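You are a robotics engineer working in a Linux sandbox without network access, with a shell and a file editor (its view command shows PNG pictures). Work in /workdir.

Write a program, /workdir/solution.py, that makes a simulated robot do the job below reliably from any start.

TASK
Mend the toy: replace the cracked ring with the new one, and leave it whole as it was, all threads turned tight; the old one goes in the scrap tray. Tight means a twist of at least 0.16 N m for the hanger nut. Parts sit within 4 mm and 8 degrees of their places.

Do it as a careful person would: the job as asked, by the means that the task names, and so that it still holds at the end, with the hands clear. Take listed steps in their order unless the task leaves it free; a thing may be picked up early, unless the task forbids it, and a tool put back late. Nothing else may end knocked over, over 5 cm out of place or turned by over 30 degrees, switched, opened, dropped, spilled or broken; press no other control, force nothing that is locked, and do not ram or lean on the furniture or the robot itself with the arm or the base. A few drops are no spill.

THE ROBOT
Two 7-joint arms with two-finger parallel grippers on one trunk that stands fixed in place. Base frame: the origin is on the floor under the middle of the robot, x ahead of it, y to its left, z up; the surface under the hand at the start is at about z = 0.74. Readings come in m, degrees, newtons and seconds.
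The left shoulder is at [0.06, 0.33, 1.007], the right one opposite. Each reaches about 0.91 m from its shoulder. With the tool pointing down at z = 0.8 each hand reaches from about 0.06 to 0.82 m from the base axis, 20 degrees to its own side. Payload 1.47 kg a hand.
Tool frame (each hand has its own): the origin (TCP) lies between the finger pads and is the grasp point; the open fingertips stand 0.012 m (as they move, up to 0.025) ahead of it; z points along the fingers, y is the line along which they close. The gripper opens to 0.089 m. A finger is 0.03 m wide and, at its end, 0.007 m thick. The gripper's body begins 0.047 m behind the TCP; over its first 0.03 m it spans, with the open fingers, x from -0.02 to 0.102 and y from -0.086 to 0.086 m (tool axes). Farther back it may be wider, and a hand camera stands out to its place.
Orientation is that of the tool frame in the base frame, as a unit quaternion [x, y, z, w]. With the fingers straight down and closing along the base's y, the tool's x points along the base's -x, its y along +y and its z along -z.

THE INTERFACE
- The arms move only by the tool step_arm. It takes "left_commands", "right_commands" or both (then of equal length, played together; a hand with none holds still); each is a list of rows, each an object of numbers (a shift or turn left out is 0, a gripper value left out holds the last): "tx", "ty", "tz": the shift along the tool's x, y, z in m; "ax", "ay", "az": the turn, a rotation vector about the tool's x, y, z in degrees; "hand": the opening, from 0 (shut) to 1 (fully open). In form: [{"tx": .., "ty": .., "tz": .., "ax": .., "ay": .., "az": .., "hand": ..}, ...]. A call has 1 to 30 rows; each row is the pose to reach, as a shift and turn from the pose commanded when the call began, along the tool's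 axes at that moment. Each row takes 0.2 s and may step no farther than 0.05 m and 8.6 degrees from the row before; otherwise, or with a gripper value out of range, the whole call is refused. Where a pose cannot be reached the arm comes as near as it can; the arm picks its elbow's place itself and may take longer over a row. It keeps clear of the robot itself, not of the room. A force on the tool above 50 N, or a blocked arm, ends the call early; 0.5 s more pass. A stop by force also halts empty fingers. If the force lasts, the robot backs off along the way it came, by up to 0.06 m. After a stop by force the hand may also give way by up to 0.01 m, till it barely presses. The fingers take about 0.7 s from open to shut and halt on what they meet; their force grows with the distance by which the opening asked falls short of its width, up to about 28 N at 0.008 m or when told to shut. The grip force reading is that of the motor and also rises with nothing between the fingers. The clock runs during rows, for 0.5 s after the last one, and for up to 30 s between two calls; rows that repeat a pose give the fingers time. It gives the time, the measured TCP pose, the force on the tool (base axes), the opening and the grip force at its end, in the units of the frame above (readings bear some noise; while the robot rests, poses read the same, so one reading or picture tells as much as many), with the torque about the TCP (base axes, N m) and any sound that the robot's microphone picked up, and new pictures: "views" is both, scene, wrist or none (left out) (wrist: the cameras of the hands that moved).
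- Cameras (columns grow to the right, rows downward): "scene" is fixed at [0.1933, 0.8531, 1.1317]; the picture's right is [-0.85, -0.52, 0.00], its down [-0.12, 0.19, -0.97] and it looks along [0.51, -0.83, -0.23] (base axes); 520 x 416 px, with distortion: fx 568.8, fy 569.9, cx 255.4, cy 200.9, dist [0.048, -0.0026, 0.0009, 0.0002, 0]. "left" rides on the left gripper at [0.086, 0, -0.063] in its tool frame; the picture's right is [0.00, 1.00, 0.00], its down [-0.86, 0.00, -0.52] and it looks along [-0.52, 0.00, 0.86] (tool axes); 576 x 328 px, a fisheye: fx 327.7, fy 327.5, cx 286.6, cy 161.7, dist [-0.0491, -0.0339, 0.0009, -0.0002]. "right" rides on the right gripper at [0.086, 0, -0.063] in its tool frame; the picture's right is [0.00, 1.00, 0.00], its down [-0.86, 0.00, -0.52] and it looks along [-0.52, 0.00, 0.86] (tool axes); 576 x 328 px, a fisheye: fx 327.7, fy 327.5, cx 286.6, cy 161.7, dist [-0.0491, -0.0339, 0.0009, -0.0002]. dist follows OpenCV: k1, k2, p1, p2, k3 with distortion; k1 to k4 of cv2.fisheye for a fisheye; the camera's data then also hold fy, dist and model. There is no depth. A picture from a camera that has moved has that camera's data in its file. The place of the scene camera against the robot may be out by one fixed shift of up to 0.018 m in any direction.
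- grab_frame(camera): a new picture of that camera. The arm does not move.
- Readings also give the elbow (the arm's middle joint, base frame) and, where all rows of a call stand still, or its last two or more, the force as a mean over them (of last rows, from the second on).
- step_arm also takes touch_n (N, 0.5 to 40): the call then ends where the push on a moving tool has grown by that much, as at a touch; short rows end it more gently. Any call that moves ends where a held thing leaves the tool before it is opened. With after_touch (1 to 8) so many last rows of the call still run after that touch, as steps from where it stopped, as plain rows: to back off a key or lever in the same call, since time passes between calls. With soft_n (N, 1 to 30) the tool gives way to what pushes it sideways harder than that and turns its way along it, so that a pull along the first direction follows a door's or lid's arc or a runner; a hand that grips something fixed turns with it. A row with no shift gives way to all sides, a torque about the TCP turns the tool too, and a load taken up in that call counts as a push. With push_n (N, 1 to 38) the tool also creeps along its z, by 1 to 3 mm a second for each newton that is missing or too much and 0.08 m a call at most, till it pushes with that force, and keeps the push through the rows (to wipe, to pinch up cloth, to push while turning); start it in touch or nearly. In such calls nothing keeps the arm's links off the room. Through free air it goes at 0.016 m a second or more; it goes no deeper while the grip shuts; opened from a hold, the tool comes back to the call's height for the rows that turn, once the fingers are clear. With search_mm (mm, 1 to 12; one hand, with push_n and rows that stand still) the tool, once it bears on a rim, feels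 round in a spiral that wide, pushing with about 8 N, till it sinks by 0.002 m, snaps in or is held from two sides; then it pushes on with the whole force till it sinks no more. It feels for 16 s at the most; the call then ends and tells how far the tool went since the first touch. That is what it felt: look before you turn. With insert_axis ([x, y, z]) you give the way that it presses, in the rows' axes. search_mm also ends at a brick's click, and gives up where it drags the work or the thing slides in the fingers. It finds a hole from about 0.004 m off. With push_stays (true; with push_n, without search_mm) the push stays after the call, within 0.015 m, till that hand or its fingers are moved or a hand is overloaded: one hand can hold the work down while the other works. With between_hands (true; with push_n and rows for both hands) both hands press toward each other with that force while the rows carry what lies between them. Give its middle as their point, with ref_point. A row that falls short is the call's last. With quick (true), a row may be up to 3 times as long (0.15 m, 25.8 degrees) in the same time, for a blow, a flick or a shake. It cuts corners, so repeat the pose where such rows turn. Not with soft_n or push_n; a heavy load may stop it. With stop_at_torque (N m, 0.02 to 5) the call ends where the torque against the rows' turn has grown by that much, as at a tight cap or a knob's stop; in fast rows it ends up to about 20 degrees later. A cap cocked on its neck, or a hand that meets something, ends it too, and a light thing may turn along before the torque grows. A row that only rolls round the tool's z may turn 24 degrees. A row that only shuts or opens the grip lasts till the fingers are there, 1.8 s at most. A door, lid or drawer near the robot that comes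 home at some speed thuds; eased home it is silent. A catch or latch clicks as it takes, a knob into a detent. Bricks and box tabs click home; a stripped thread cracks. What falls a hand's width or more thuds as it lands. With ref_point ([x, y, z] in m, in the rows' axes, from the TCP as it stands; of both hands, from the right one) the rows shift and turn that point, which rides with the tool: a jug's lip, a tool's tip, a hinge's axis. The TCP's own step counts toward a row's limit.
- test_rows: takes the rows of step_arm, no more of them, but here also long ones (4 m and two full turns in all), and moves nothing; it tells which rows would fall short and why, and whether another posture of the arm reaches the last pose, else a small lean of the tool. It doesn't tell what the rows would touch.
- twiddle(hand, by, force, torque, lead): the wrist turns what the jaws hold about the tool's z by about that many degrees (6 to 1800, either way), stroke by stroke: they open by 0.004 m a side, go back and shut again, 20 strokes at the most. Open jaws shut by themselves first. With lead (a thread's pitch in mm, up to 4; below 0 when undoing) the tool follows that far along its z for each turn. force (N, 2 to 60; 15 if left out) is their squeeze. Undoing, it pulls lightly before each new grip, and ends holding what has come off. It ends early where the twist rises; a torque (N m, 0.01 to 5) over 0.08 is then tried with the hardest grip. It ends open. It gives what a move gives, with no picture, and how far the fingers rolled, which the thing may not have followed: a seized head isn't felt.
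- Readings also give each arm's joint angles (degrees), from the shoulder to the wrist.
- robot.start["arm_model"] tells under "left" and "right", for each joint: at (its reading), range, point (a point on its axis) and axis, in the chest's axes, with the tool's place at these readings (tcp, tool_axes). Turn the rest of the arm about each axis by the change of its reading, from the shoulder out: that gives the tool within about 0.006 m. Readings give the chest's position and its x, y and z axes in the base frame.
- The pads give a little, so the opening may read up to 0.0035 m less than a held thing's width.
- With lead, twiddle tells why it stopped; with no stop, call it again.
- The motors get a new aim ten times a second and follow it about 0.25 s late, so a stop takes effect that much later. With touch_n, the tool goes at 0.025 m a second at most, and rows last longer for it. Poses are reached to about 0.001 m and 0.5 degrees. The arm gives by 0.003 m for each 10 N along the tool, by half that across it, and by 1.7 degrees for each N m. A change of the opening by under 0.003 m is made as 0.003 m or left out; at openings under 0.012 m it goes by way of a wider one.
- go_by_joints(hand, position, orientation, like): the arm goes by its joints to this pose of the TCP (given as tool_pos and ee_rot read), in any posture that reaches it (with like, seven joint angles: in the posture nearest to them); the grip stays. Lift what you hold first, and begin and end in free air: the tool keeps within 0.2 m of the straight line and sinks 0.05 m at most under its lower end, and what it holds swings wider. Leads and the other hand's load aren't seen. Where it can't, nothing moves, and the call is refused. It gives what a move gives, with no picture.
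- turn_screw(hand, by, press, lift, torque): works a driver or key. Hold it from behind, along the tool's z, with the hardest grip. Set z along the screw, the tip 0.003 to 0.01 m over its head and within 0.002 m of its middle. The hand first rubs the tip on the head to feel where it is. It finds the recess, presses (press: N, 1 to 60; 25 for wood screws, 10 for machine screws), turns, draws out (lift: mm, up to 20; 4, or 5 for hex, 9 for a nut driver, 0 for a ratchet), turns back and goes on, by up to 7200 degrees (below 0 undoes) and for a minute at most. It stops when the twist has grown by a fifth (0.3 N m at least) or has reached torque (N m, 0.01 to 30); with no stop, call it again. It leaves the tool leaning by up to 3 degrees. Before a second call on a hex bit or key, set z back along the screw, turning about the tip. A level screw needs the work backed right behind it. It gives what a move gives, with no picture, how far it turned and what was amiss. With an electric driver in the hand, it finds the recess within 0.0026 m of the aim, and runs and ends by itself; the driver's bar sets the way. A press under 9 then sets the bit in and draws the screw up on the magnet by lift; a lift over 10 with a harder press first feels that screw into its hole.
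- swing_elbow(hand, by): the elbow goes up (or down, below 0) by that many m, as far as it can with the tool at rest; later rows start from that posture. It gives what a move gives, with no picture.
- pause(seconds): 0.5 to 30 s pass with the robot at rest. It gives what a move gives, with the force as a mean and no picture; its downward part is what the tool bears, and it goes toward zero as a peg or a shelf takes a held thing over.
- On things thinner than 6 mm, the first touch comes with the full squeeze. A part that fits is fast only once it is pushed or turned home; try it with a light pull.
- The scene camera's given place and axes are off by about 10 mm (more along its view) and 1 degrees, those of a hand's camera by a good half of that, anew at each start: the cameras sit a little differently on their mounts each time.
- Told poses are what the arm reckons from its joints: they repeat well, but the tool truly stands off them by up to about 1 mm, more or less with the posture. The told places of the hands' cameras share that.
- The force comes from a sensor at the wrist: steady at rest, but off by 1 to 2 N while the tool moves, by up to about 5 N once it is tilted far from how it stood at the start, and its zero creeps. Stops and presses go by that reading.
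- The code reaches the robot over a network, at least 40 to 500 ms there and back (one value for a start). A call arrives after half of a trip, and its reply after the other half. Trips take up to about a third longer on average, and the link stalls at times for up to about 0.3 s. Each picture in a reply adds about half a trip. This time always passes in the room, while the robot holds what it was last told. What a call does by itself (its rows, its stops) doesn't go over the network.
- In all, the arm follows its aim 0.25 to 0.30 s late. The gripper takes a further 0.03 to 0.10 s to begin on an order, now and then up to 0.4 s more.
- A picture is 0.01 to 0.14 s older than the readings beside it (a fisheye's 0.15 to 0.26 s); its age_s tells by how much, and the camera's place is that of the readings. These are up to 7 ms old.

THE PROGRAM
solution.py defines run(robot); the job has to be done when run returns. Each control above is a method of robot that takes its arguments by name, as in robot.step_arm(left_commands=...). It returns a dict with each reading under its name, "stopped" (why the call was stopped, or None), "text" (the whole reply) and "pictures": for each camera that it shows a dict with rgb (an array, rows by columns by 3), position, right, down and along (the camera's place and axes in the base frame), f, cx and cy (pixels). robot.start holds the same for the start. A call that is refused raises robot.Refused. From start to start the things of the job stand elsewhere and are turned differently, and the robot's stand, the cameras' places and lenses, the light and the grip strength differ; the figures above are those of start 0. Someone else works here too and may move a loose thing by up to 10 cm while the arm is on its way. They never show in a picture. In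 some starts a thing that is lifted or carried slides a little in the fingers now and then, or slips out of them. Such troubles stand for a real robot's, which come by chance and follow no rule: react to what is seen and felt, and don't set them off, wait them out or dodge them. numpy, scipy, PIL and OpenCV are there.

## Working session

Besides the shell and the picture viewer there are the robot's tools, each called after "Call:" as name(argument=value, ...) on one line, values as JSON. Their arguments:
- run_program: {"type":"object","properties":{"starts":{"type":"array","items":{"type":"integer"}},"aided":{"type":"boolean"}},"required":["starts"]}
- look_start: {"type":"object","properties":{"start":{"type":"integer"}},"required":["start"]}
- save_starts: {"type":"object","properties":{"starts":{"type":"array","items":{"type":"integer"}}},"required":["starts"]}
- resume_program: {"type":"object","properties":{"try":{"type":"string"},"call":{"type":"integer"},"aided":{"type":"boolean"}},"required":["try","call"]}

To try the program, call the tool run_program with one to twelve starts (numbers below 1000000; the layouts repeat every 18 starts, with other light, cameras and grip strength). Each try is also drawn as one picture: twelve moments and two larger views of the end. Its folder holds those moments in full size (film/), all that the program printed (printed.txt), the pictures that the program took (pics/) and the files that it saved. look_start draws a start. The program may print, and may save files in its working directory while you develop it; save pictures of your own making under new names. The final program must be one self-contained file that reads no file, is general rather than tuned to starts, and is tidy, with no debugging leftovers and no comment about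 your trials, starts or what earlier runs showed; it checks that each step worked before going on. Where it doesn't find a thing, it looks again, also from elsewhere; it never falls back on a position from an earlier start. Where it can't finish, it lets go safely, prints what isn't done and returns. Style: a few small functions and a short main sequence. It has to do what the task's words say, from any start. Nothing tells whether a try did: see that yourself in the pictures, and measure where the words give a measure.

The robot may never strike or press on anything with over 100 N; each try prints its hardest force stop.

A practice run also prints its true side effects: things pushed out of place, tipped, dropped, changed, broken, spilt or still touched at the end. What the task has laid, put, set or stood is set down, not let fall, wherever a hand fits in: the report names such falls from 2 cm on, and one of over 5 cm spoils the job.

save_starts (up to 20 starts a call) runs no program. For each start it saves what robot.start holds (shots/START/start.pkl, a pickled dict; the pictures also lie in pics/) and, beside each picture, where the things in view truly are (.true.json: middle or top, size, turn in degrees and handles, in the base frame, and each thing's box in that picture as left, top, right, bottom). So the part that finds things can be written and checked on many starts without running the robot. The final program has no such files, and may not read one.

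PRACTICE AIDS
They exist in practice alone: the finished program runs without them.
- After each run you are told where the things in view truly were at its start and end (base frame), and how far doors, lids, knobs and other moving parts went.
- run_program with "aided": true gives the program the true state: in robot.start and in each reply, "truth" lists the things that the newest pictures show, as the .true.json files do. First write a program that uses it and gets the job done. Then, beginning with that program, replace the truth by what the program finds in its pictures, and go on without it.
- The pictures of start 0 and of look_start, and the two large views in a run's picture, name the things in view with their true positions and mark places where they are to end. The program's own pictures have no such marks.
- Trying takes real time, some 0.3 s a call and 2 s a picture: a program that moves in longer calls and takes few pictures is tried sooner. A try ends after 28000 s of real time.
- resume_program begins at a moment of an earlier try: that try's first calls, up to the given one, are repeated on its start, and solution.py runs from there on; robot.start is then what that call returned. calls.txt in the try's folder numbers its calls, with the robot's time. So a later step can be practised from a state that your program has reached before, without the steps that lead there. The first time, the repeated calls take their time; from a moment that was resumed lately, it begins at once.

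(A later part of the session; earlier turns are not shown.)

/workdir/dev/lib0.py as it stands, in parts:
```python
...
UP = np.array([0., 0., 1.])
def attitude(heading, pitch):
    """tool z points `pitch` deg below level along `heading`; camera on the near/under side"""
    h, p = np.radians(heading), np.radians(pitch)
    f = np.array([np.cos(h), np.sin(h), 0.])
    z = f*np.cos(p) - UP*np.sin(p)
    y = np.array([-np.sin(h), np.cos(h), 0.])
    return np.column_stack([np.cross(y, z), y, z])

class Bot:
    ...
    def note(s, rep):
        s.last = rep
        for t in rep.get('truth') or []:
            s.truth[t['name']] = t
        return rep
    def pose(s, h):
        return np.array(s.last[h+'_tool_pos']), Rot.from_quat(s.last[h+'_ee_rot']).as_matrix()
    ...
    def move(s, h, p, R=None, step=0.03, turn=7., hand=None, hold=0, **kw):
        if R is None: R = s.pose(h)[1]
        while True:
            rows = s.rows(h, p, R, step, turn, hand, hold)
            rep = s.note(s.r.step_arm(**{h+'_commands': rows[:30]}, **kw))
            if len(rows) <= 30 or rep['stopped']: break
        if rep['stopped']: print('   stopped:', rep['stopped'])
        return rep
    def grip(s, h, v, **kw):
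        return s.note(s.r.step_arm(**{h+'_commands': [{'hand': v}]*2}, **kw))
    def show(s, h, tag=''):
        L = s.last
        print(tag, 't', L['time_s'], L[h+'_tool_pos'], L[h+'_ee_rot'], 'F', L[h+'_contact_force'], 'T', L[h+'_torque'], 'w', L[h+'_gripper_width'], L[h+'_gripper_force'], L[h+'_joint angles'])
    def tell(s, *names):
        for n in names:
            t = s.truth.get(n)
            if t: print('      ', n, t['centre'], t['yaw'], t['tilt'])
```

View /workdir/my/z.png

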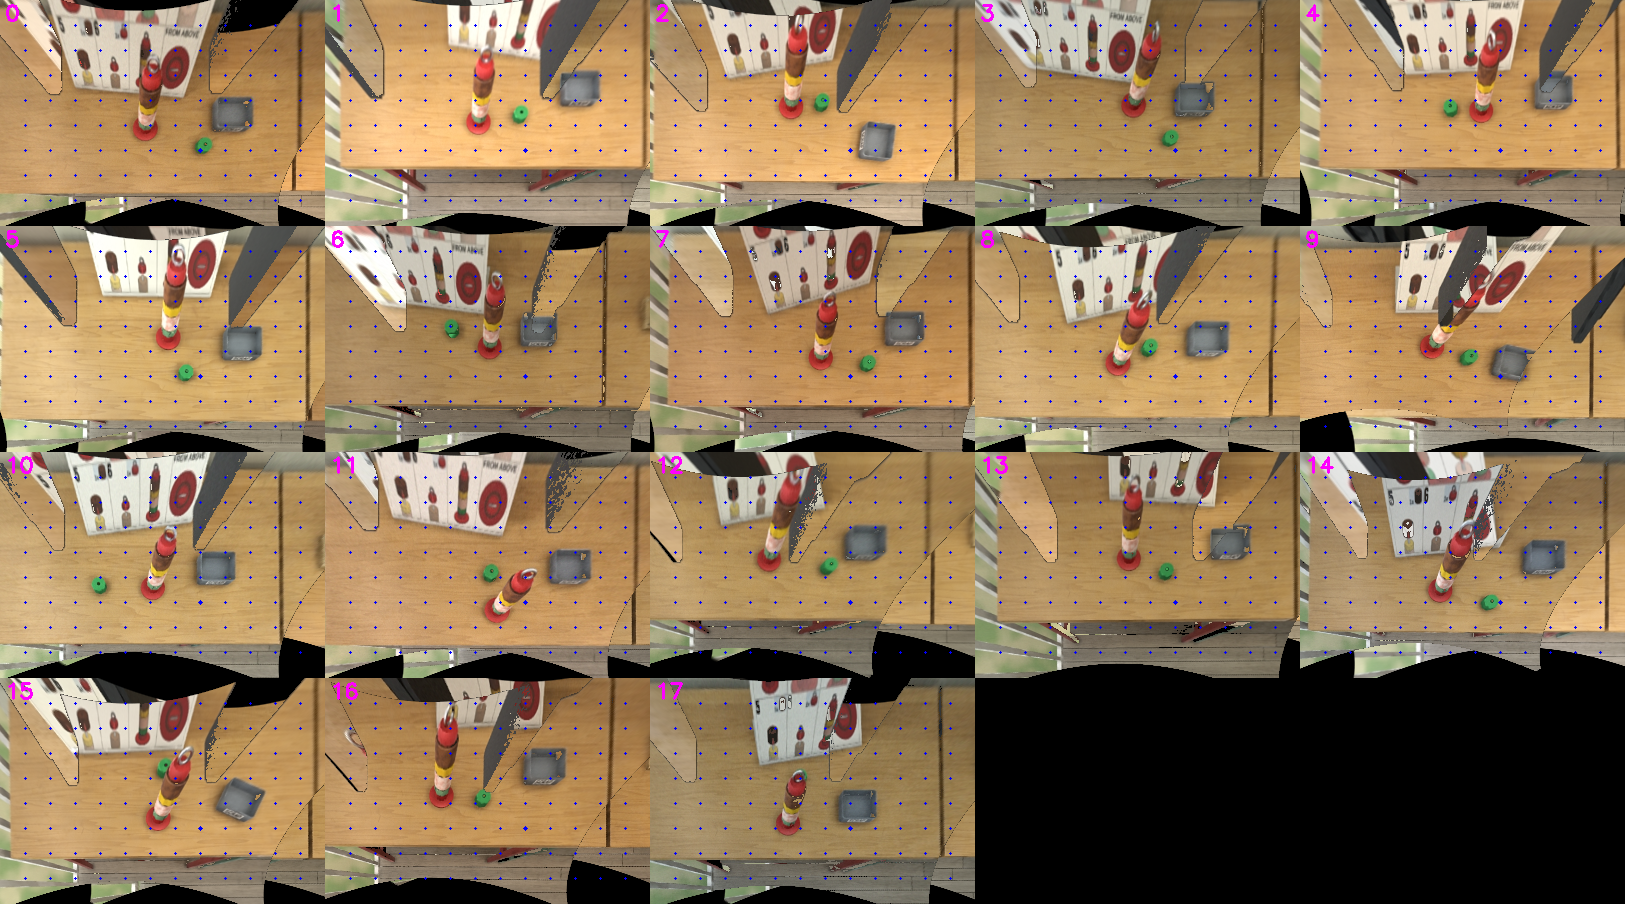

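```bash
cd /workdir/dev && cat > e3.py <<'EOF'
def run(robot):
    b = Bot(robot)
    P = np.array([0.58, 0.46, 0.82])
    b.move('left', [0.45, 0.46, 1.0], attitude(0, 90))
    b.move('left', P, attitude(0, 90))
    for op, pitches in ((1.0, (90, 55)), (0.62, (90, 60, 55, 50, 45, 40)), (0.0, (90,))):
        for pitch in pitches:
            R = attitude(0, pitch)
            b.move('left', [P[0], P[1], 0.80 if pitch > 46 else 0.81], R, hand=op, hold=3)
            b.move('left', [P[0], P[1], 0.745], R, step=0.003, touch_n=3)
            b.show('left', f'touch {op} {pitch}')
            b.move('left', [P[0], P[1], 0.81], R)
    b.move('left', [0.5, 0.40, 1.0], attitude(0, 90), hand=0.62)
    b.move('left', [0.5, 0.10, 1.0], attitude(0, 90), hand=0.62) if False else None
    # side view from right hand camera
    b.move('right', [0.45, 0.0, 1.05], attitude(90, 60))
    b.move('right', [0.5, 0.17, 1.06], attitude(90, 31), views='both'); b.show('right')
    b.move('left', [0.5, 0.40, 1.0], attitude(90, 90), hand=0.62)
    robot.grab_frame(camera='right'); b.show('left')
    b.move('left', [0.5, 0.40, 1.0], attitude(90, 90), hand=1.0, hold=4)
    robot.grab_frame(camera='right'); b.show('left')
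EOF
cat lib0.py e3.py > ../solution.py
cat > last.sh <<'EOF'
#!/bin/bash
cd /workdir/runs; d=$(ls -d */ | sort -n | tail -1); echo $d; grep -v "^right_\|^chest\|^left_" $d/printed.txt | cut -c1-${1:-200}
EOF
chmod +x last.sh
```

```text
(no output)
```

Call:
run_program(starts=[7], aided=true)

```text
start 7: the program ran to its end; ended at 83 s after 36 calls; force stops 0; side effects: none; picture: runs/004_start7/film.png
truly, at the start (base frame, m): toy spindle middle [0.572, 0.119, 0.829], turned -82.0 degrees; ring middle [0.543, -0.061, 0.753], turned -44.0 degrees; pink salt lick middle [0.572, 0.119, 0.817], turned -82.0 degrees; yellow roller middle [0.572, 0.119, 0.851], turned -82.0 degrees; brown molasses lick middle [0.572, 0.119, 0.885], turned -82.0 degrees; hanger nut middle [0.572, 0.119, 0.93], turned -82.0 degrees; cracked ring middle [0.572, 0.119, 0.783], turned -82.0 degrees; toy scrap top [0.675, -0.2, 0.744], turned -90.0 degrees
truly, at the end (base frame, m): toy spindle middle [0.572, 0.119, 0.829], turned -82.0 degrees; ring middle [0.543, -0.061, 0.753], turned -44.0 degrees; pink salt lick middle [0.572, 0.119, 0.817], turned -82.0 degrees; yellow roller middle [0.572, 0.119, 0.851], turned -82.0 degrees; brown molasses lick middle [0.572, 0.119, 0.885], turned -82.0 degrees; hanger nut middle [0.572, 0.119, 0.93], turned -82.0 degrees; cracked ring middle [0.572, 0.119, 0.783], turned -82.0 degrees; toy scrap top [0.675, -0.2, 0.744], turned -90.0 degrees; scrap tray middle [0.675, -0.2, 0.755], turned -90.0 degrees
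 commanded pose now lies on the row's line, as far along as the tool got
touch 0.62 60 t 33.8 [0.58, 0.4599, 0.7674] [-0.001, 0.966, 0.0, 0.257] F [0.2, 0.2, 0.4] T [-0.03, -0.01, 0.01] w 0.055 0.1 [103.6, -45.4, -126.4, 125.3, -97.3, 16.2, -126.4]
   stopped: stopped in row 14 (left hand): the force on the tool changed by as much as was asked; the commanded pose now lies on the row's line, as far along as the tool got
touch 0.62 55 t 40.1 [0.5804, 0.4596, 0.7675] [0.002, 0.954, -0.001, 0.299] F [-0.1, 0.6, 0.6] T [-0.06, 0.02, -0.02] w 0.055 0.1 [101.5, -47.9, -125.5, 124.8, -113.5, 14.6, -114.0]
   stopped: stopped in row 13 (left hand): the force on the tool changed by as much as was asked; the commanded pose now lies on the row's line, as far along as the tool got
touch 0.62 50 t 46.4 [0.5803, 0.4601, 0.7673] [-0.001, 0.94, 0.001, 0.342] F [-0.2, 0.5, 0.9] T [-0.01, 0.01, 0.01] w 0.055 0.0 [96.6, -53.3, -121.1, 125.5, -129.4, 17.7, -103.5]
   stopped: stopped in row 17 (left hand): the force on the tool changed by as much as was asked; the commanded pose now lies on the row's line, as far along as the tool got
touch 0.62 45 t 53.3 [0.5799, 0.46, 0.7667] [-0.002, 0.924, -0.001, 0.382] F [0.1, 0.1, 0.7] T [0.01, 0.01, 0.0] w 0.055 0.3 [92.0, -59.6, -117.7, 126.8, -141.0, 20.9, -98.5]
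   stopped: stopped in row 15 (left hand): the force on the tool changed by as much as was asked; the commanded pose now lies on the row's line, as far along as the tool got
touch 0.62 40 t 60.0 [0.5798, 0.4602, 0.7718] [-0.002, 0.906, -0.001, 0.423] F [0.2, -0.2, 0.2] T [0.01, 0.02, 0.05] w 0.055 0.1 [87.8, -65.0, -115.0, 128.5, -150.9, 23.5, -95.0]
   stopped: stopped in row 14 (left hand): the force on the tool changed by as much as was asked; the commanded pose now lies on the row's line, as far along as the tool got
touch 0.0 90 t 67.9 [0.5803, 0.4605, 0.7649] [0.002, 1.0, 0.001, 0.0] F [0.2, 0.0, 0.4] T [-0.01, 0.01, 0.0] w 0.0 23.0 [115.6, -48.4, -122.9, 109.3, -52.2, 52.9, -161.1]
 t 77.0 [0.4447, -0.0058, 1.0557] [-0.639, 0.728, 0.179, 0.174] F [-0.2, 0.0, 0.1] T [0.0, -0.03, -0.02] w 0.0889 0.2 [164.6, -109.4, -35.9, 112.9, -90.9, 117.5, -175.4]
 t 80.6 [0.5001, 0.3995, 1.0] [0.708, -0.707, -0.002, -0.002] F [0.0, 0.2, -0.1] T [-0.03, 0.0, 0.0] w 0.055 0.1 [59.9, -13.9, -63.3, 117.5, -13.6, 69.3, -87.8]
 t 82.9 [0.5003, 0.4004, 1.0001] [-0.707, 0.708, 0.002, 0.002] F [0.0, -0.3, -0.3] T [0.04, 0.01, 0.0] w 0.0889 0.1 [61.4, -14.7, -64.7, 117.4, -14.5, 69.5, -87.4]
```

```bash
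cd /workdir/runs/004_start7; grep -v "^   stopped" printed.txt | cut -c1-170; ls pics; python3 -c "
from PIL import Image
import glob
f=sorted(glob.glob('pics/*right.png'))[1:]
M=Image.new('RGB',(1152,656))
for i,p in enumerate(f[:3]): M.paste(Image.open(p),((i%2)*576,(i//2)*328))
M.paste(Image.open('film/09_60s.png' if False else sorted(glob.glob('film/*'))[8]).resize((410,328)),(576,328))
M.save('../../my/z.png')"
```

```text
touch 1.0 90 t 11.6 [0.5797, 0.4599, 0.7528] [-0.001, 1.0, -0.001, 0.0] F [-0.2, 0.3, 0.5] T [-0.02, -0.02, 0.0] w 0.0889 0.0 [112.7, -54.6, -118.5, 108.6, -59.3, 56.3, -
touch 1.0 55 t 19.3 [0.5807, 0.4598, 0.7594] [0.003, 0.954, 0.001, 0.3] F [-0.3, 0.6, 0.5] T [-0.05, -0.02, -0.02] w 0.0889 0.1 [99.4, -51.8, -123.2, 124.9, -115.8, 18.1,
touch 0.62 90 t 26.6 [0.5804, 0.4599, 0.7626] [0.001, 1.0, -0.002, -0.002] F [-0.3, 0.3, 0.2] T [-0.03, -0.03, 0.01] w 0.055 0.0 [113.4, -52.2, -119.2, 108.6, -56.1, 56.0
touch 0.62 60 t 33.8 [0.58, 0.4599, 0.7674] [-0.001, 0.966, 0.0, 0.257] F [0.2, 0.2, 0.4] T [-0.03, -0.01, 0.01] w 0.055 0.1 [103.6, -45.4, -126.4, 125.3, -97.3, 16.2, -1
touch 0.62 55 t 40.1 [0.5804, 0.4596, 0.7675] [0.002, 0.954, -0.001, 0.299] F [-0.1, 0.6, 0.6] T [-0.06, 0.02, -0.02] w 0.055 0.1 [101.5, -47.9, -125.5, 124.8, -113.5, 14
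touch 0.62 50 t 46.4 [0.5803, 0.4601, 0.7673] [-0.001, 0.94, 0.001, 0.342] F [-0.2, 0.5, 0.9] T [-0.01, 0.01, 0.01] w 0.055 0.0 [96.6, -53.3, -121.1, 125.5, -129.4, 17.7,
touch 0.62 45 t 53.3 [0.5799, 0.46, 0.7667] [-0.002, 0.924, -0.001, 0.382] F [0.1, 0.1, 0.7] T [0.01, 0.01, 0.0] w 0.055 0.3 [92.0, -59.6, -117.7, 126.8, -141.0, 20.9, -9
touch 0.62 40 t 60.0 [0.5798, 0.4602, 0.7718] [-0.002, 0.906, -0.001, 0.423] F [0.2, -0.2, 0.2] T [0.01, 0.02, 0.05] w 0.055 0.1 [87.8, -65.0, -115.0, 128.5, -150.9, 23.5
touch 0.0 90 t 67.9 [0.5803, 0.4605, 0.7649] [0.002, 1.0, 0.001, 0.0] F [0.2, 0.0, 0.4] T [-0.01, 0.01, 0.0] w 0.0 23.0 [115.6, -48.4, -122.9, 109.3, -52.2, 52.9, -161.1]
 t 77.0 [0.4447, -0.0058, 1.0557] [-0.639, 0.728, 0.179, 0.174] F [-0.2, 0.0, 0.1] T [0.0, -0.03, -0.02] w 0.0889 0.2 [164.6, -109.4, -35.9, 112.9, -90.9, 117.5, -175.4]
 t 80.6 [0.5001, 0.3995, 1.0] [0.708, -0.707, -0.002, -0.002] F [0.0, 0.2, -0.1] T [-0.03, 0.0, 0.0] w 0.055 0.1 [59.9, -13.9, -63.3, 117.5, -13.6, 69.3, -87.8]
 t 82.9 [0.5003, 0.4004, 1.0001] [-0.707, 0.708, 0.002, 0.002] F [0.0, -0.3, -0.3] T [0.04, 0.01, 0.0] w 0.0889 0.1 [61.4, -14.7, -64.7, 117.4, -14.5, 69.5, -87.4]
000_left.json
000_left.png
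000_right.json
000_right.png
000_scene.json
000_scene.png
043_right.json
043_right.png
043_scene.json
043_scene.png
045_right.json
045_right.png
048_right.json
048_right.png
```

View /workdir/my/z.png

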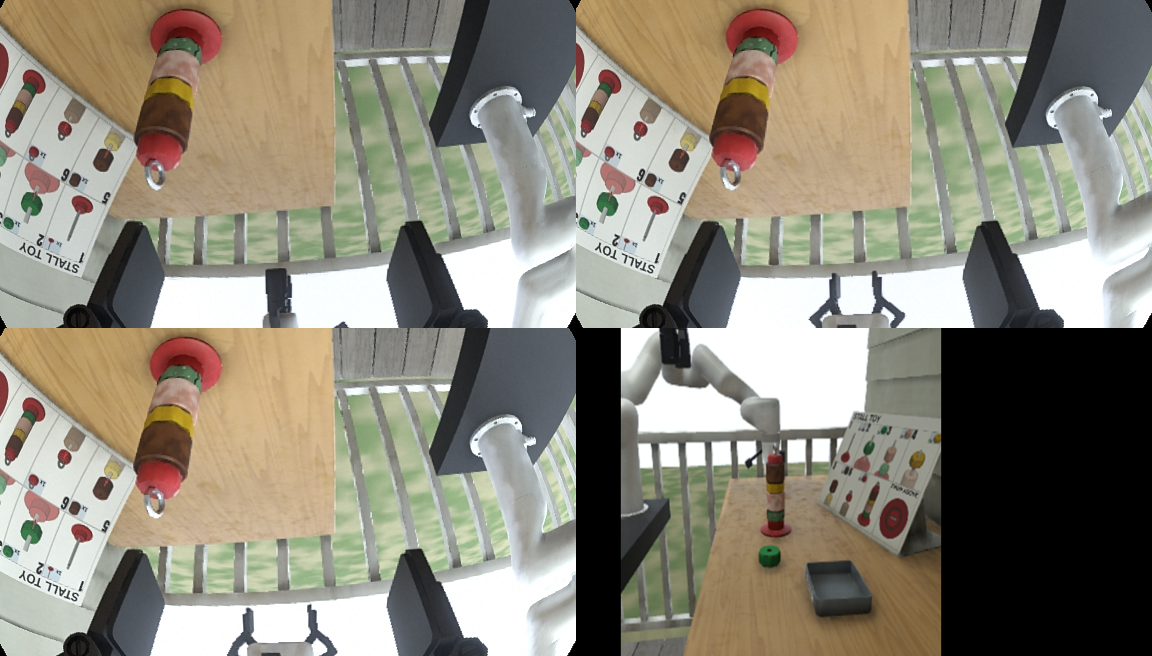

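```bash
cd /workdir/dev && cat > e4.py <<'EOF'
def run(robot):
    b = Bot(robot)
    c = np.array(b.truth['toy spindle']['centre']); c[2] = 0
    hd = 35; Rr = attitude(hd, 47); f = np.array([np.cos(np.radians(hd)), np.sin(np.radians(hd)), 0])
    b.move('left', c+[0, 0.1, 1.1], attitude(0, 90))
    b.move('right', c-0.10*f+[0,0,0.95], Rr); b.show('right')
    b.move('right', c-0.10*f+[0,0,0.80], Rr, hand=0.72, views='both'); b.show('right')
    b.move('right', c-0.022*f+[0,0,0.79], Rr, step=0.015, touch_n=4, views='both'); b.show('right')
    b.move('right', c-0.022*f+[0,0,0.76], Rr, step=0.004, touch_n=4, views='both'); b.show('right', 'touch'); b.tell('toy spindle')
    p, _ = b.pose('right')
    for k in range(4):
        b.note(robot.step_arm(right_commands=[dict(zip(('tx','ty','tz'), map(float, Rr.T@[0,0,-0.002])))]*3, views='scene')); b.show('right', 'press'); b.tell('toy spindle')
        if b.last['right_contact_force'][2] > 28: break
    R = attitude(60, 90)
    b.move('left', c+[0,0,1.02], R); b.show('left')
    b.move('left', c+[0,0,0.932], R, hand=0.8, step=0.02); b.show('left')
    r = b.grip('left', 0.); b.show('left', 'grip')
    for k in range(8):
        r = b.note(robot.step_arm(left_commands=[{'az': -1*i} for i in (1,2,3,3,3)], views='scene'))
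        print('turn', r['left_torque'], r['left_contact_force'], r['right_torque'], r['right_contact_force'], [b.truth[n]['yaw'] for n in ('toy spindle', 'hanger nut', 'brown molasses lick')])
    for k in range(8):
        r = b.note(robot.twiddle(hand='left', by=-360, force=20, lead=-2)); print(r['text'].split('chest axes')[1][60:], r['stopped']); b.show('left')
        b.note(robot.grab_frame(camera='scene')); b.last = r
        b.tell('toy spindle', 'hanger nut', 'brown molasses lick')
        if r['left_gripper_force'] > 5: break
    print(r.keys())
    p, R = b.pose('left')
    b.move('left', p+[0,0,0.03], R, step=0.01, views='both'); b.show('left')
    b.tell('toy spindle', 'hanger nut', 'brown molasses lick')
EOF
cat lib0.py e4.py > ../solution.py
```

```text
(no output)
```

Call:
run_program(starts=[17], aided=true)

```text
start 17: the program ran to its end; ended at 200 s after 31 calls; force stops 0; side effects: toy nut is still touched; picture: runs/005_start17/film.png
truly, at the start (base frame, m): toy spindle middle [0.524, 0.246, 0.829], turned -91.0 degrees; ring middle [0.697, 0.2, 0.753], turned 129.0 degrees; pink salt lick middle [0.524, 0.246, 0.817], turned -91.0 degrees; yellow roller middle [0.524, 0.246, 0.851], turned -91.0 degrees; brown molasses lick middle [0.524, 0.246, 0.885], turned -91.0 degrees; hanger nut middle [0.524, 0.246, 0.93], turned -91.0 degrees; cracked ring middle [0.524, 0.246, 0.783], turned -91.0 degrees; toy scrap top [0.582, -0.023, 0.744], turned -90.0 degrees; scrap tray middle [0.582, -0.023, 0.755], turned -90.0 degrees
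truly, at the end (base frame, m): toy spindle middle [0.524, 0.247, 0.829], turned -77.0 degrees; ring middle [0.697, 0.2, 0.753], turned 129.0 degrees; pink salt lick middle [0.524, 0.247, 0.817], turned -78.0 degrees; yellow roller middle [0.524, 0.247, 0.851], turned -78.0 degrees; brown molasses lick middle [0.524, 0.247, 0.885], turned -78.0 degrees; hanger nut middle [0.523, 0.247, 0.971], turned 163.0 degrees; cracked ring middle [0.524, 0.247, 0.783], turned -78.0 degrees; toy scrap top [0.582, -0.023, 0.744], turned -90.0 degrees; scrap tray middle [0.582, -0.023, 0.755], turned -90.0 degrees; stall toy leaflet middle [0.889, 0.167, 0.873], turned -81.0 degrees
9337] [0.745, 0.667, 0.001, 0.003] F [0.1, 0.0, -0.2] T [0.0, 0.01, 0.02] w 0.064 0.0 [67.4, 3.9, -58.2, 120.3, 4.0, 57.4, 90.8]
       toy spindle [0.524, 0.246, 0.829] -90.0 0
       hanger nut [0.524, 0.246, 0.931] -68.0 0
       brown molasses lick [0.524, 0.246, 0.885] -90.0 0
s rolled: -360.0
strokes: 4 None
 t 107.5 [0.5233, 0.2458, 0.9356] [0.84, 0.543, 0.003, 0.004] F [-0.1, 0.0, 0.0] T [-0.01, -0.01, 0.0] w 0.064 0.1 [42.6, 2.1, -32.7, 120.4, 1.5, 57.3, 74.9]
       toy spindle [0.524, 0.246, 0.829] -89.0 0
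       hanger nut [0.524, 0.246, 0.933] -86.0 0
       brown molasses lick [0.524, 0.246, 0.885] -89.0 0
s rolled: -360.0
strokes: 3 None
 t 143.0 [0.5234, 0.2474, 0.938] [0.838, 0.545, 0.001, 0.002] F [-0.1, -0.1, -0.1] T [0.01, -0.01, 0.0] w 0.064 0.0 [26.7, 1.8, -16.7, 120.0, 0.7, 58.0, 75.7]
       toy spindle [0.524, 0.247, 0.829] -82.0 0
       hanger nut [0.524, 0.247, 0.934] -86.0 0
       brown molasses lick [0.524, 0.247, 0.885] -82.0 0
s rolled: -360.0
strokes: 3 None
 t 177.2 [0.5237, 0.2468, 0.9398] [0.838, 0.545, 0.003, -0.002] F [0.1, -0.3, 0.0] T [0.04, 0.01, 0.0] w 0.064 0.2 [17.7, 1.8, -7.5, 119.5, -0.1, 58.6, 76.4]
       toy spindle [0.524, 0.247, 0.829] -78.0 0
       hanger nut [0.524, 0.247, 0.936] -86.0 0
       brown molasses lick [0.524, 0.247, 0.885] -78.0 0
s rolled: -250.0
strokes: 2
stopped: it has come off its thread and is still held it has come off its thread and is still held
 t 196.5 [0.5238, 0.2466, 0.9456] [0.376, 0.926, -0.001, 0.0] F [0.0, -0.1, -0.5] T [0.01, 0.01, 0.0] w 0.0437 27.5 [15.4, 1.6, -5.3, 118.7, 0.3, 59.7, 145.8]
       toy spindle [0.524, 0.247, 0.829] -77.0 0
       hanger nut [0.523, 0.247, 0.941] 163.0 1
       brown molasses lick [0.524, 0.247, 0.885] -78.0 0
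dict_keys(['stopped', 'text', 'time_s', 'left_tool_pos', 'left_ee_rot', 'left_contact_force', 'left_torque', 'left_gripper_width', 'left_gripper_force', 'left_joint angles', 'left_elbow', 'right_tool_pos', 'right_ee_rot', 'right_contact_force', 'right_torque', 'right_gripper_width', 'right_gripper_force', 'right_joint angles', 'right_elbow', 'chest position', 'chest axes', 'fingers rolled', 'strokes', 'truth', 'pictures'])
 t 199.0 [0.5236, 0.2469, 0.9761] [0.376, 0.926, -0.001, 0.001] F [0.1, -0.1, -0.5] T [0.0, 0.02, 0.0] w 0.0437 28.2 [15.3, 0.0, -5.2, 115.5, 0.1, 64.6, 145.9]
       toy spindle [0.524, 0.247, 0.829] -77.0 0
       hanger nut [0.523, 0.247, 0.972] 163.0 1
       brown molasses lick [0.524, 0.247, 0.885] -78.0 0
```

```bash
/workdir/dev/last.sh 175 | head -48
```

```text
005_start17/
 t 5.4 [0.4421, 0.189, 0.9494] [-0.279, 0.889, 0.109, 0.347] F [-0.5, -0.8, 0.4] T [0.07, -0.01, 0.03] w 0.0888 0.2 [48.9, 16.3, 4.2, 113.8, -57.6, 15.5, -110.7]
 t 7.6 [0.4435, 0.1886, 0.8004] [-0.282, 0.886, 0.111, 0.35] F [-0.4, -0.8, 0.3] T [0.08, -0.01, 0.04] w 0.064 0.1 [59.6, 35.1, -10.0, 105.4, -102.2, 6.7, -62.0]
 t 12.0 [0.5058, 0.2333, 0.7902] [-0.278, 0.888, 0.109, 0.35] F [-0.6, -0.6, 0.5] T [0.04, -0.02, 0.01] w 0.064 0.0 [52.7, 46.5, -4.9, 90.6, -79.8, 7.3, -87.2]
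   stopped: stopped in row 7 (right hand): the force on the tool changed by as much as was asked; the commanded pose now lies on the row's line, as far along as the tool got
touch t 14.9 [0.5056, 0.2339, 0.7728] [-0.278, 0.888, 0.11, 0.35] F [-0.7, -0.8, 1.1] T [0.04, 0.01, 0.02] w 0.064 0.1 [53.9, 49.0, -6.7, 88.9, -82.9, 6.3, -82.9]
       toy spindle [0.524, 0.246, 0.829] -91.0 0
press t 16.9 [0.5058, 0.2341, 0.7727] [-0.277, 0.888, 0.11, 0.351] F [-1.2, -1.6, 3.4] T [0.01, 0.01, 0.0] w 0.064 0.4 [54.0, 49.1, -6.8, 88.8, -83.2, 6.2, -82.5]
       toy spindle [0.524, 0.246, 0.829] -91.0 0
press t 18.7 [0.5058, 0.2343, 0.7727] [-0.281, 0.886, 0.112, 0.352] F [-2.1, -2.1, 5.8] T [-0.04, 0.02, -0.05] w 0.0645 1.3 [54.3, 49.2, -7.4, 88.5, -84.3, 5.6, -81.4]
       toy spindle [0.524, 0.246, 0.829] -91.0 0
press t 20.4 [0.5059, 0.2344, 0.7726] [-0.281, 0.886, 0.112, 0.353] F [-2.9, -3.4, 8.3] T [-0.07, 0.01, -0.04] w 0.0645 2.5 [54.3, 49.3, -7.5, 88.5, -84.6, 5.6, -81.2]
       toy spindle [0.524, 0.246, 0.829] -91.0 0
press t 22.1 [0.5059, 0.2344, 0.7725] [-0.28, 0.885, 0.112, 0.354] F [-2.5, -3.1, 10.3] T [-0.09, -0.01, -0.02] w 0.0649 2.4 [54.6, 49.3, -7.9, 88.4, -85.2, 5.4, -80.2]
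       toy spindle [0.524, 0.246, 0.829] -91.0 0
 t 25.2 [0.5235, 0.2466, 1.0194] [-0.5, 0.866, 0.002, -0.002] F [0.0, 0.0, -0.1] T [-0.01, 0.0, 0.01] w 0.0888 0.0 [81.0, -3.0, -69.4, 109.3, -2.9, 72.1, -107.5]
 t 27.4 [0.5252, 0.2463, 0.9325] [-0.498, 0.867, -0.002, 0.001] F [-0.1, -0.2, -0.2] T [0.03, -0.03, 0.01] w 0.0708 0.1 [78.9, 7.1, -70.7, 119.9, 8.1, 57.8, -116.1]
grip t 29.3 [0.5244, 0.2461, 0.932] [-0.499, 0.866, -0.002, 0.001] F [-2.0, 1.9, 0.6] T [0.02, -0.02, -0.03] w 0.0437 27.9 [78.9, 7.1, -70.6, 120.0, 8.1, 57.7, -116.0]
turn [0.0, -0.03, -0.3] [-1.9, 2.3, 0.3] [-0.1, -0.02, 0.05] [-2.2, -2.9, 10.1] [-91.0, -88.0, -91.0]
turn [0.01, -0.05, -0.3] [-2.0, 2.3, 0.5] [-0.11, -0.03, 0.04] [-2.2, -2.8, 10.1] [-91.0, -85.0, -91.0]
turn [0.0, -0.01, -0.26] [-1.7, 2.4, 0.4] [-0.11, -0.03, 0.04] [-2.3, -2.8, 10.1] [-91.0, -82.0, -91.0]
turn [0.01, -0.04, -0.23] [-2.0, 2.3, 0.6] [-0.11, -0.02, 0.04] [-2.1, -2.8, 10.0] [-91.0, -79.0, -91.0]
turn [0.0, -0.04, -0.19] [-2.0, 2.3, 0.8] [-0.1, -0.02, 0.05] [-2.2, -2.9, 10.1] [-91.0, -77.0, -91.0]
turn [0.0, -0.03, -0.14] [-1.7, 2.6, 0.4] [-0.1, -0.02, 0.03] [-2.3, -3.0, 10.1] [-91.0, -73.0, -91.0]
turn [0.01, -0.05, -0.12] [-2.1, 2.3, 0.5] [-0.1, -0.04, 0.0] [-2.4, -2.9, 10.0] [-91.0, -70.0, -91.0]
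turn [-0.01, -0.04, -0.09] [-2.1, 2.2, 0.3] [-0.1, -0.03, 0.0] [-2.3, -2.8, 10.0] [-91.0, -67.0, -91.0]
s rolled: -360.0
strokes: 3 None
 t 71.8 [0.5238, 0.2463, 0.9337] [0.745, 0.667, 0.001, 0.003] F [0.1, 0.0, -0.2] T [0.0, 0.01, 0.02] w 0.064 0.0 [67.4, 3.9, -58.2, 120.3, 4.0, 57.4, 90.8]
       toy spindle [0.524, 0.246, 0.829] -90.0 0
       hanger nut [0.524, 0.246, 0.931] -68.0 0
       brown molasses lick [0.524, 0.246, 0.885] -90.0 0
s rolled: -360.0
strokes: 4 None
 t 107.5 [0.5233, 0.2458, 0.9356] [0.84, 0.543, 0.003, 0.004] F [-0.1, 0.0, 0.0] T [-0.01, -0.01, 0.0] w 0.064 0.1 [42.6, 2.1, -32.7, 120.4, 1.5, 57.3, 74.9]
       toy spindle [0.524, 0.246, 0.829] -89.0 0
       hanger nut [0.524, 0.246, 0.933] -86.0 0
       brown molasses lick [0.524, 0.246, 0.885] -89.0 0
s rolled: -360.0
strokes: 3 None
 t 143.0 [0.5234, 0.2474, 0.938] [0.838, 0.545, 0.001, 0.002] F [-0.1, -0.1, -0.1] T [0.01, -0.01, 0.0] w 0.064 0.0 [26.7, 1.8, -16.7, 120.0, 0.7, 58.0, 75.7]
       toy spindle [0.524, 0.247, 0.829] -82.0 0
       hanger nut [0.524, 0.247, 0.934] -86.0 0
       brown molasses lick [0.524, 0.247, 0.885] -82.0 0
s rolled: -360.0
strokes: 3 None
 t 177.2 [0.5237, 0.2468, 0.9398] [0.838, 0.545, 0.003, -0.002] F [0.1, -0.3, 0.0] T [0.04, 0.01, 0.0] w 0.064 0.2 [17.7, 1.8, -7.5, 119.5, -0.1, 58.6, 76.4]
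       toy spindle [0.524, 0.247, 0.829] -78.0 0
```

```bash
cd /workdir/runs/005_start17; ls pics | grep png | tr '\n' ' '; cat calls.txt | tail -3; python3 -c "
from PIL import Image
import glob
s=sorted(glob.glob('pics/*scene.png'));l=sorted(glob.glob('pics/*left.png'));r=sorted(glob.glob('pics/*right.png'))
M=Image.new('RGB',(1400,984))
M.paste(Image.open(s[-1]).crop((100,90,430,416)).resize((825,815),Image.LANCZOS),(0,0))
M.paste(Image.open(l[-1]),(825,0));M.paste(Image.open(r[-1]),(825,328));M.paste(Image.open(r[1]),(825,656))
M.save('../../my/z.png')"
```

```text
000_left.png 000_right.png 000_scene.png 004_right.png 004_scene.png 005_right.png 005_scene.png 006_right.png 006_scene.png 007_scene.png 008_scene.png 009_scene.png 010_scene.png 015_scene.png 016_scene.png 017_scene.png 018_scene.png 019_scene.png 020_scene.png 021_scene.png 022_scene.png 025_scene.png 028_scene.png 031_scene.png 034_scene.png 037_scene.png 038_left.png 038_scene.png 29 196.5 s twiddle
30 197.1 s grab_frame
31 199.0 s step_arm
```

View /workdir/my/z.png

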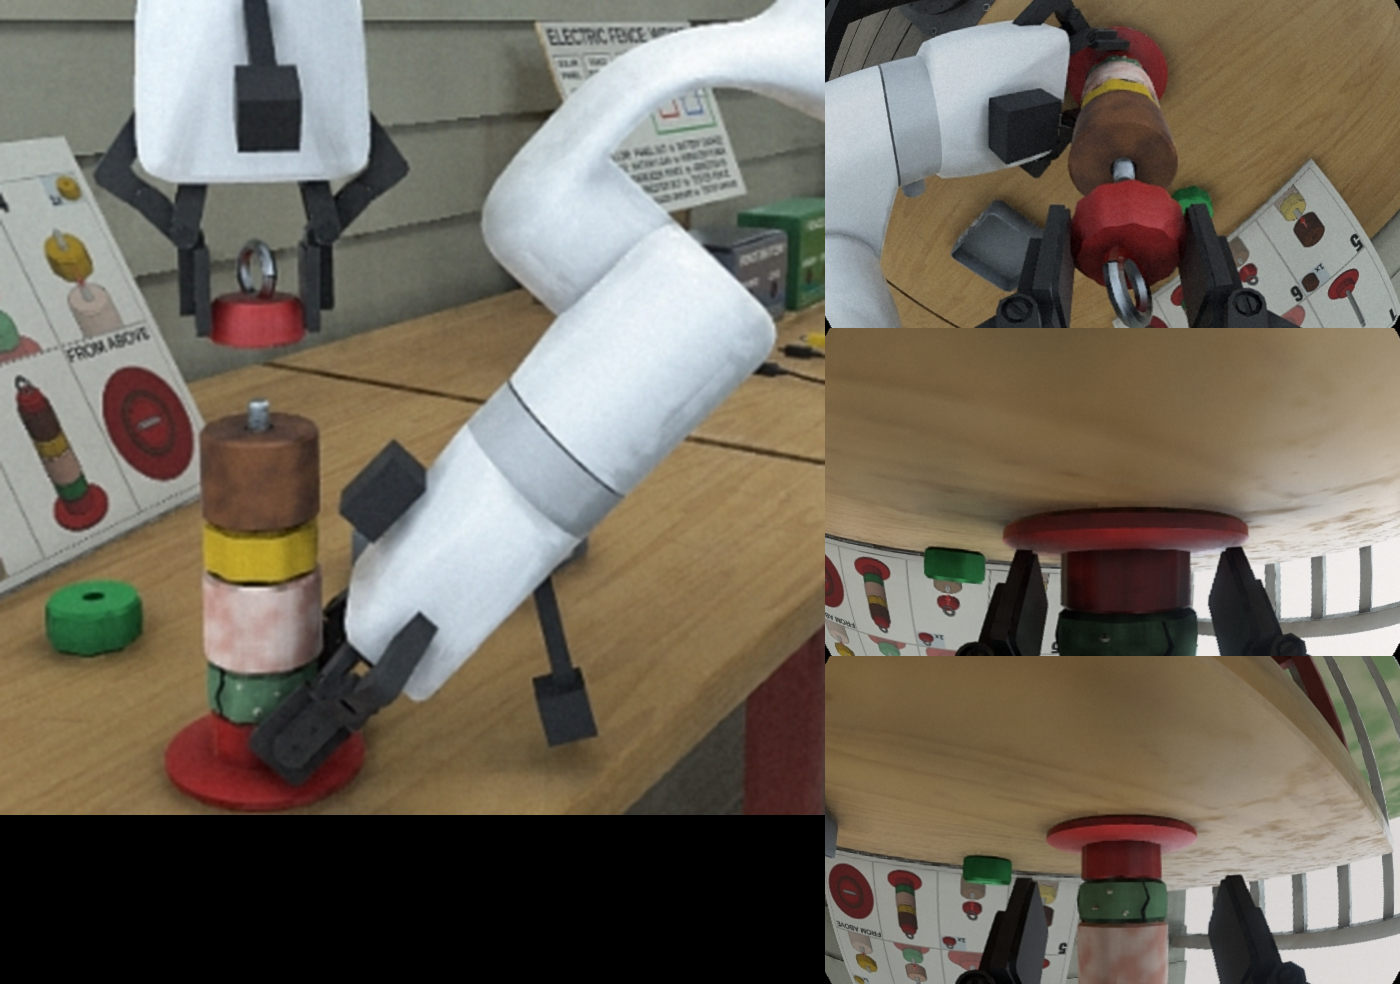

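```bash
cd /workdir/dev && cat > e5.py <<'EOF'
def hv(hd): return np.array([np.cos(np.radians(hd)), np.sin(np.radians(hd)), 0])
def run(robot):
    b = Bot(robot)
    b.show('right')
    c = np.array([0.524, 0.247, 0])
    p, R = b.pose('right')
    b.move('right', p+[0,0,0.015], R, step=0.005)
    b.move('right', p+[0,0,0.03]-0.1*hv(35), R)
    b.move('right', [0.40, 0.0, 0.95], attitude(20, 60)); b.show('right')
    p, R = b.pose('left')
    b.move('left', [0.62, 0.5, 0.98], R); b.move('left', [0.62, 0.5, 0.79], R)
    b.move('left', [0.62, 0.5, 0.75], R, step=0.004, touch_n=2); b.show('left', 'nut down')
    b.grip('left', 0.8); b.move('left', [0.62, 0.5, 0.85], R, views='wrist')
    b.move('left', [0.55, 0.45, 1.0], attitude(-60, 90)); b.show('left')
    hd = -55; R = attitude(hd, 46); f = hv(hd)
    b.move('left', c-0.10*f+[0,0,1.0], R, views='both'); b.show('left')
    b.move('left', c-0.10*f+[0,0,0.90], R, views='both', hand=0.85); b.show('left')
    g = c-0.003*f+[0,0,0.864+0.034]
    b.move('left', g, R, step=0.015, touch_n=3, views='both'); b.show('left')
    b.grip('left', 0., views='both'); b.show('left', 'grip'); b.tell('toy spindle', 'brown molasses lick')
    b.move('left', g+[0,0,0.075], R, step=0.006, views='both'); b.show('left', 'lifted'); b.tell('toy spindle', 'brown molasses lick')
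    side = np.cross(UP, f)
    for d, name in ((f, 'f'), (-f, '-f'), (side, 's'), (-side, '-s')):
        for off in (0.001, 0.002, 0.003, 0.004):
            b.move('left', g+off*d+[0,0,0.060], R); b.move('left', g+off*d+[0,0,0.060], R)
            r = b.move('left', g+off*d+[0,0,0.035], R, step=0.002, touch_n=2.5)
            print(name, off, np.round((b.pose('left')[0]-g)*1000, 1), r['left_contact_force'], r['left_torque'])
            b.move('left', g+off*d+[0,0,0.062], R, step=0.005)
            if r['stopped']: break
        b.note(robot.step_arm(left_commands=[{}], views='scene')); b.tell('toy spindle')
EOF
sed -i "s/if rep\['stopped'\]: print('   stopped:', rep\['stopped'\])/if rep['stopped']: print('   stopped:', rep['stopped'][:70])/" lib0.py
cat lib0.py e5.py > ../solution.py
```

```text
(no output)
```

Call:
resume_program(try="005_start17", call=31, aided=true)

```text
start 17: the program ran to its end; ended at 298 s after 46 calls; force stops 0; side effects: toy lick is still touched; picture: runs/006_start17/film.png
truly, at the start (base frame, m): toy spindle middle [0.524, 0.246, 0.829], turned -91.0 degrees; ring middle [0.697, 0.2, 0.753], turned 129.0 degrees; pink salt lick middle [0.524, 0.246, 0.817], turned -91.0 degrees; yellow roller middle [0.524, 0.246, 0.851], turned -91.0 degrees; brown molasses lick middle [0.524, 0.246, 0.885], turned -91.0 degrees; hanger nut middle [0.524, 0.246, 0.93], turned -91.0 degrees; cracked ring middle [0.524, 0.246, 0.783], turned -91.0 degrees; toy scrap top [0.582, -0.023, 0.744], turned -90.0 degrees; scrap tray middle [0.582, -0.023, 0.755], turned -90.0 degrees
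truly, at the end (base frame, m): toy spindle middle [0.522, 0.247, 0.829], turned -78.0 degrees; ring middle [0.697, 0.2, 0.753], turned 129.0 degrees; pink salt lick middle [0.521, 0.247, 0.817], turned -78.0 degrees; yellow roller middle [0.521, 0.247, 0.851], turned -78.0 degrees; brown molasses lick middle [0.522, 0.247, 0.947], turned -77.0 degrees; hanger nut middle [0.619, 0.501, 0.763], turned 163.0 degrees; cracked ring middle [0.521, 0.247, 0.783], turned -78.0 degrees; toy scrap top [0.582, -0.023, 0.744], turned -90.0 degrees; scrap tray middle [0.582, -0.023, 0.755], turned -90.0 degrees; stall toy leaflet middle [0.889, 0.167, 0.873], turned -81.0 degrees
] F [-0.2, -0.5, -0.2] T [0.06, -0.02, 0.04] w 0.064 0.0 [55.1, -12.2, -8.5, 142.3, -34.1, 26.4, -126.0]
   stopped: stopped in row 8 (left hand): the force on the tool changed by as much
nut down t 213.6 [0.6198, 0.5003, 0.7677] [0.376, 0.927, -0.001, 0.0] F [-0.2, 0.1, 0.6] T [-0.02, 0.0, 0.0] w 0.0437 27.9 [-4.8, 37.8, -14.0, 99.4, 12.4, 44.3, 111.0]
 t 219.2 [0.5501, 0.4498, 1.0] [0.498, 0.867, 0.0, 0.0] F [-0.1, 0.2, -0.1] T [-0.04, 0.0, 0.01] w 0.0708 0.2 [1.3, 5.8, -15.8, 104.9, 1.6, 69.6, 105.4]
 t 221.6 [0.4667, 0.3286, 0.9994] [0.429, 0.822, -0.171, 0.332] F [-0.2, 0.3, -0.1] T [-0.01, 0.0, 0.0] w 0.0708 0.1 [4.2, -24.9, -20.1, 144.8, 43.8, 50.8, 83.4]
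 t 223.7 [0.4665, 0.3292, 0.8999] [0.429, 0.822, -0.173, 0.332] F [0.0, -0.1, 0.5] T [0.05, 0.04, 0.0] w 0.076 0.0 [8.9, -12.8, -24.5, 149.7, 59.5, 42.7, 63.2]
 t 228.9 [0.5223, 0.249, 0.8984] [0.43, 0.822, -0.173, 0.331] F [0.0, 0.0, 0.2] T [0.02, 0.04, -0.01] w 0.076 0.1 [16.7, -3.5, -16.7, 141.8, 71.4, 35.9, 66.0]
grip t 231.3 [0.5222, 0.2492, 0.8986] [0.429, 0.822, -0.173, 0.332] F [-0.1, 0.0, 0.2] T [0.02, 0.0, 0.01] w 0.0556 27.0 [16.7, -3.6, -16.8, 141.9, 71.4, 35.9, 66.0]
       toy spindle [0.524, 0.247, 0.829] -77.0 0
       brown molasses lick [0.524, 0.247, 0.885] -78.0 0
lifted t 235.3 [0.5223, 0.2495, 0.9732] [0.43, 0.822, -0.172, 0.332] F [0.0, 0.2, -1.2] T [-0.01, 0.03, -0.02] w 0.0556 27.6 [14.2, -13.0, -15.0, 140.0, 55.9, 39.7, 83.0]
       toy spindle [0.524, 0.247, 0.829] -77.0 0
       brown molasses lick [0.524, 0.247, 0.96] -78.0 0
   stopped: stopped in row 13 (left hand): the force on the tool changed by as muc
f 0.001 [ 1.1 -0.8 37.7] [0.0, 0.1, -1.1] [0.02, 0.03, -0.01]
       toy spindle [0.524, 0.247, 0.829] -77.0 0
-f 0.001 [-0.1  0.5 35.3] [-0.1, 0.1, -1.0] [0.02, 0.02, 0.0]
   stopped: stopped in row 13 (left hand): the force on the tool changed by as muc
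-f 0.002 [-1.2  1.1 38.2] [1.3, -0.6, -0.4] [0.0, 0.0, 0.0]
       toy spindle [0.524, 0.247, 0.829] -77.0 0
s 0.001 [ 0.5  0.6 34.9] [-0.2, 0.1, -0.8] [0.03, 0.04, 0.0]
   stopped: stopped in row 13 (left hand): the force on the tool changed by as muc
s 0.002 [ 0.9  0.4 38.5] [-0.2, 0.3, -1.2] [-0.02, 0.01, -0.01]
       toy spindle [0.524, 0.247, 0.829] -77.0 0
-s 0.001 [-0.6 -0.1 34.7] [0.0, 0.1, -0.9] [0.02, 0.04, -0.01]
   stopped: stopped in row 13 (left hand): the force on the tool changed by as muc
-s 0.002 [-2.1 -1.6 38.2] [-0.3, 0.1, -1.1] [0.02, 0.0, 0.02]
       toy spindle [0.522, 0.247, 0.829] -78.0 0
```

```bash
cd /workdir/runs/006_start17; head -1 printed.txt; ls pics | grep png | tr '\n' ' '; python3 -c "
from PIL import Image
import glob
s=sorted(glob.glob('pics/*scene.png'));l=sorted(glob.glob('pics/*left.png'))
M=Image.new('RGB',(1652,984))
M.paste(Image.open(s[-5]).crop((150,120,310,416)).resize((500,925),Image.LANCZOS),(0,0))
for i,p in enumerate(l[-6:]): M.paste(Image.open(p),(500+576*(i%2),328*(i//2)))
M.save('../../my/z.png')"
```

```text
 t 199.0 [0.5065, 0.2354, 0.7725] [-0.281, 0.885, 0.113, 0.354] F [-0.6, -0.6, 0.2] T [0.05, -0.04, 0.01] w 0.064 0.0 [54.5, 49.5, -7.8, 88.1, -85.4, 5.4, -80.1]
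044_left.png 044_scene.png 053_left.png 055_left.png 055_scene.png 056_left.png 056_scene.png 057_left.png 057_scene.png 058_left.png 058_scene.png 059_left.png 059_scene.png 064_scene.png 074_scene.png 084_scene.png 094_scene.png 
```

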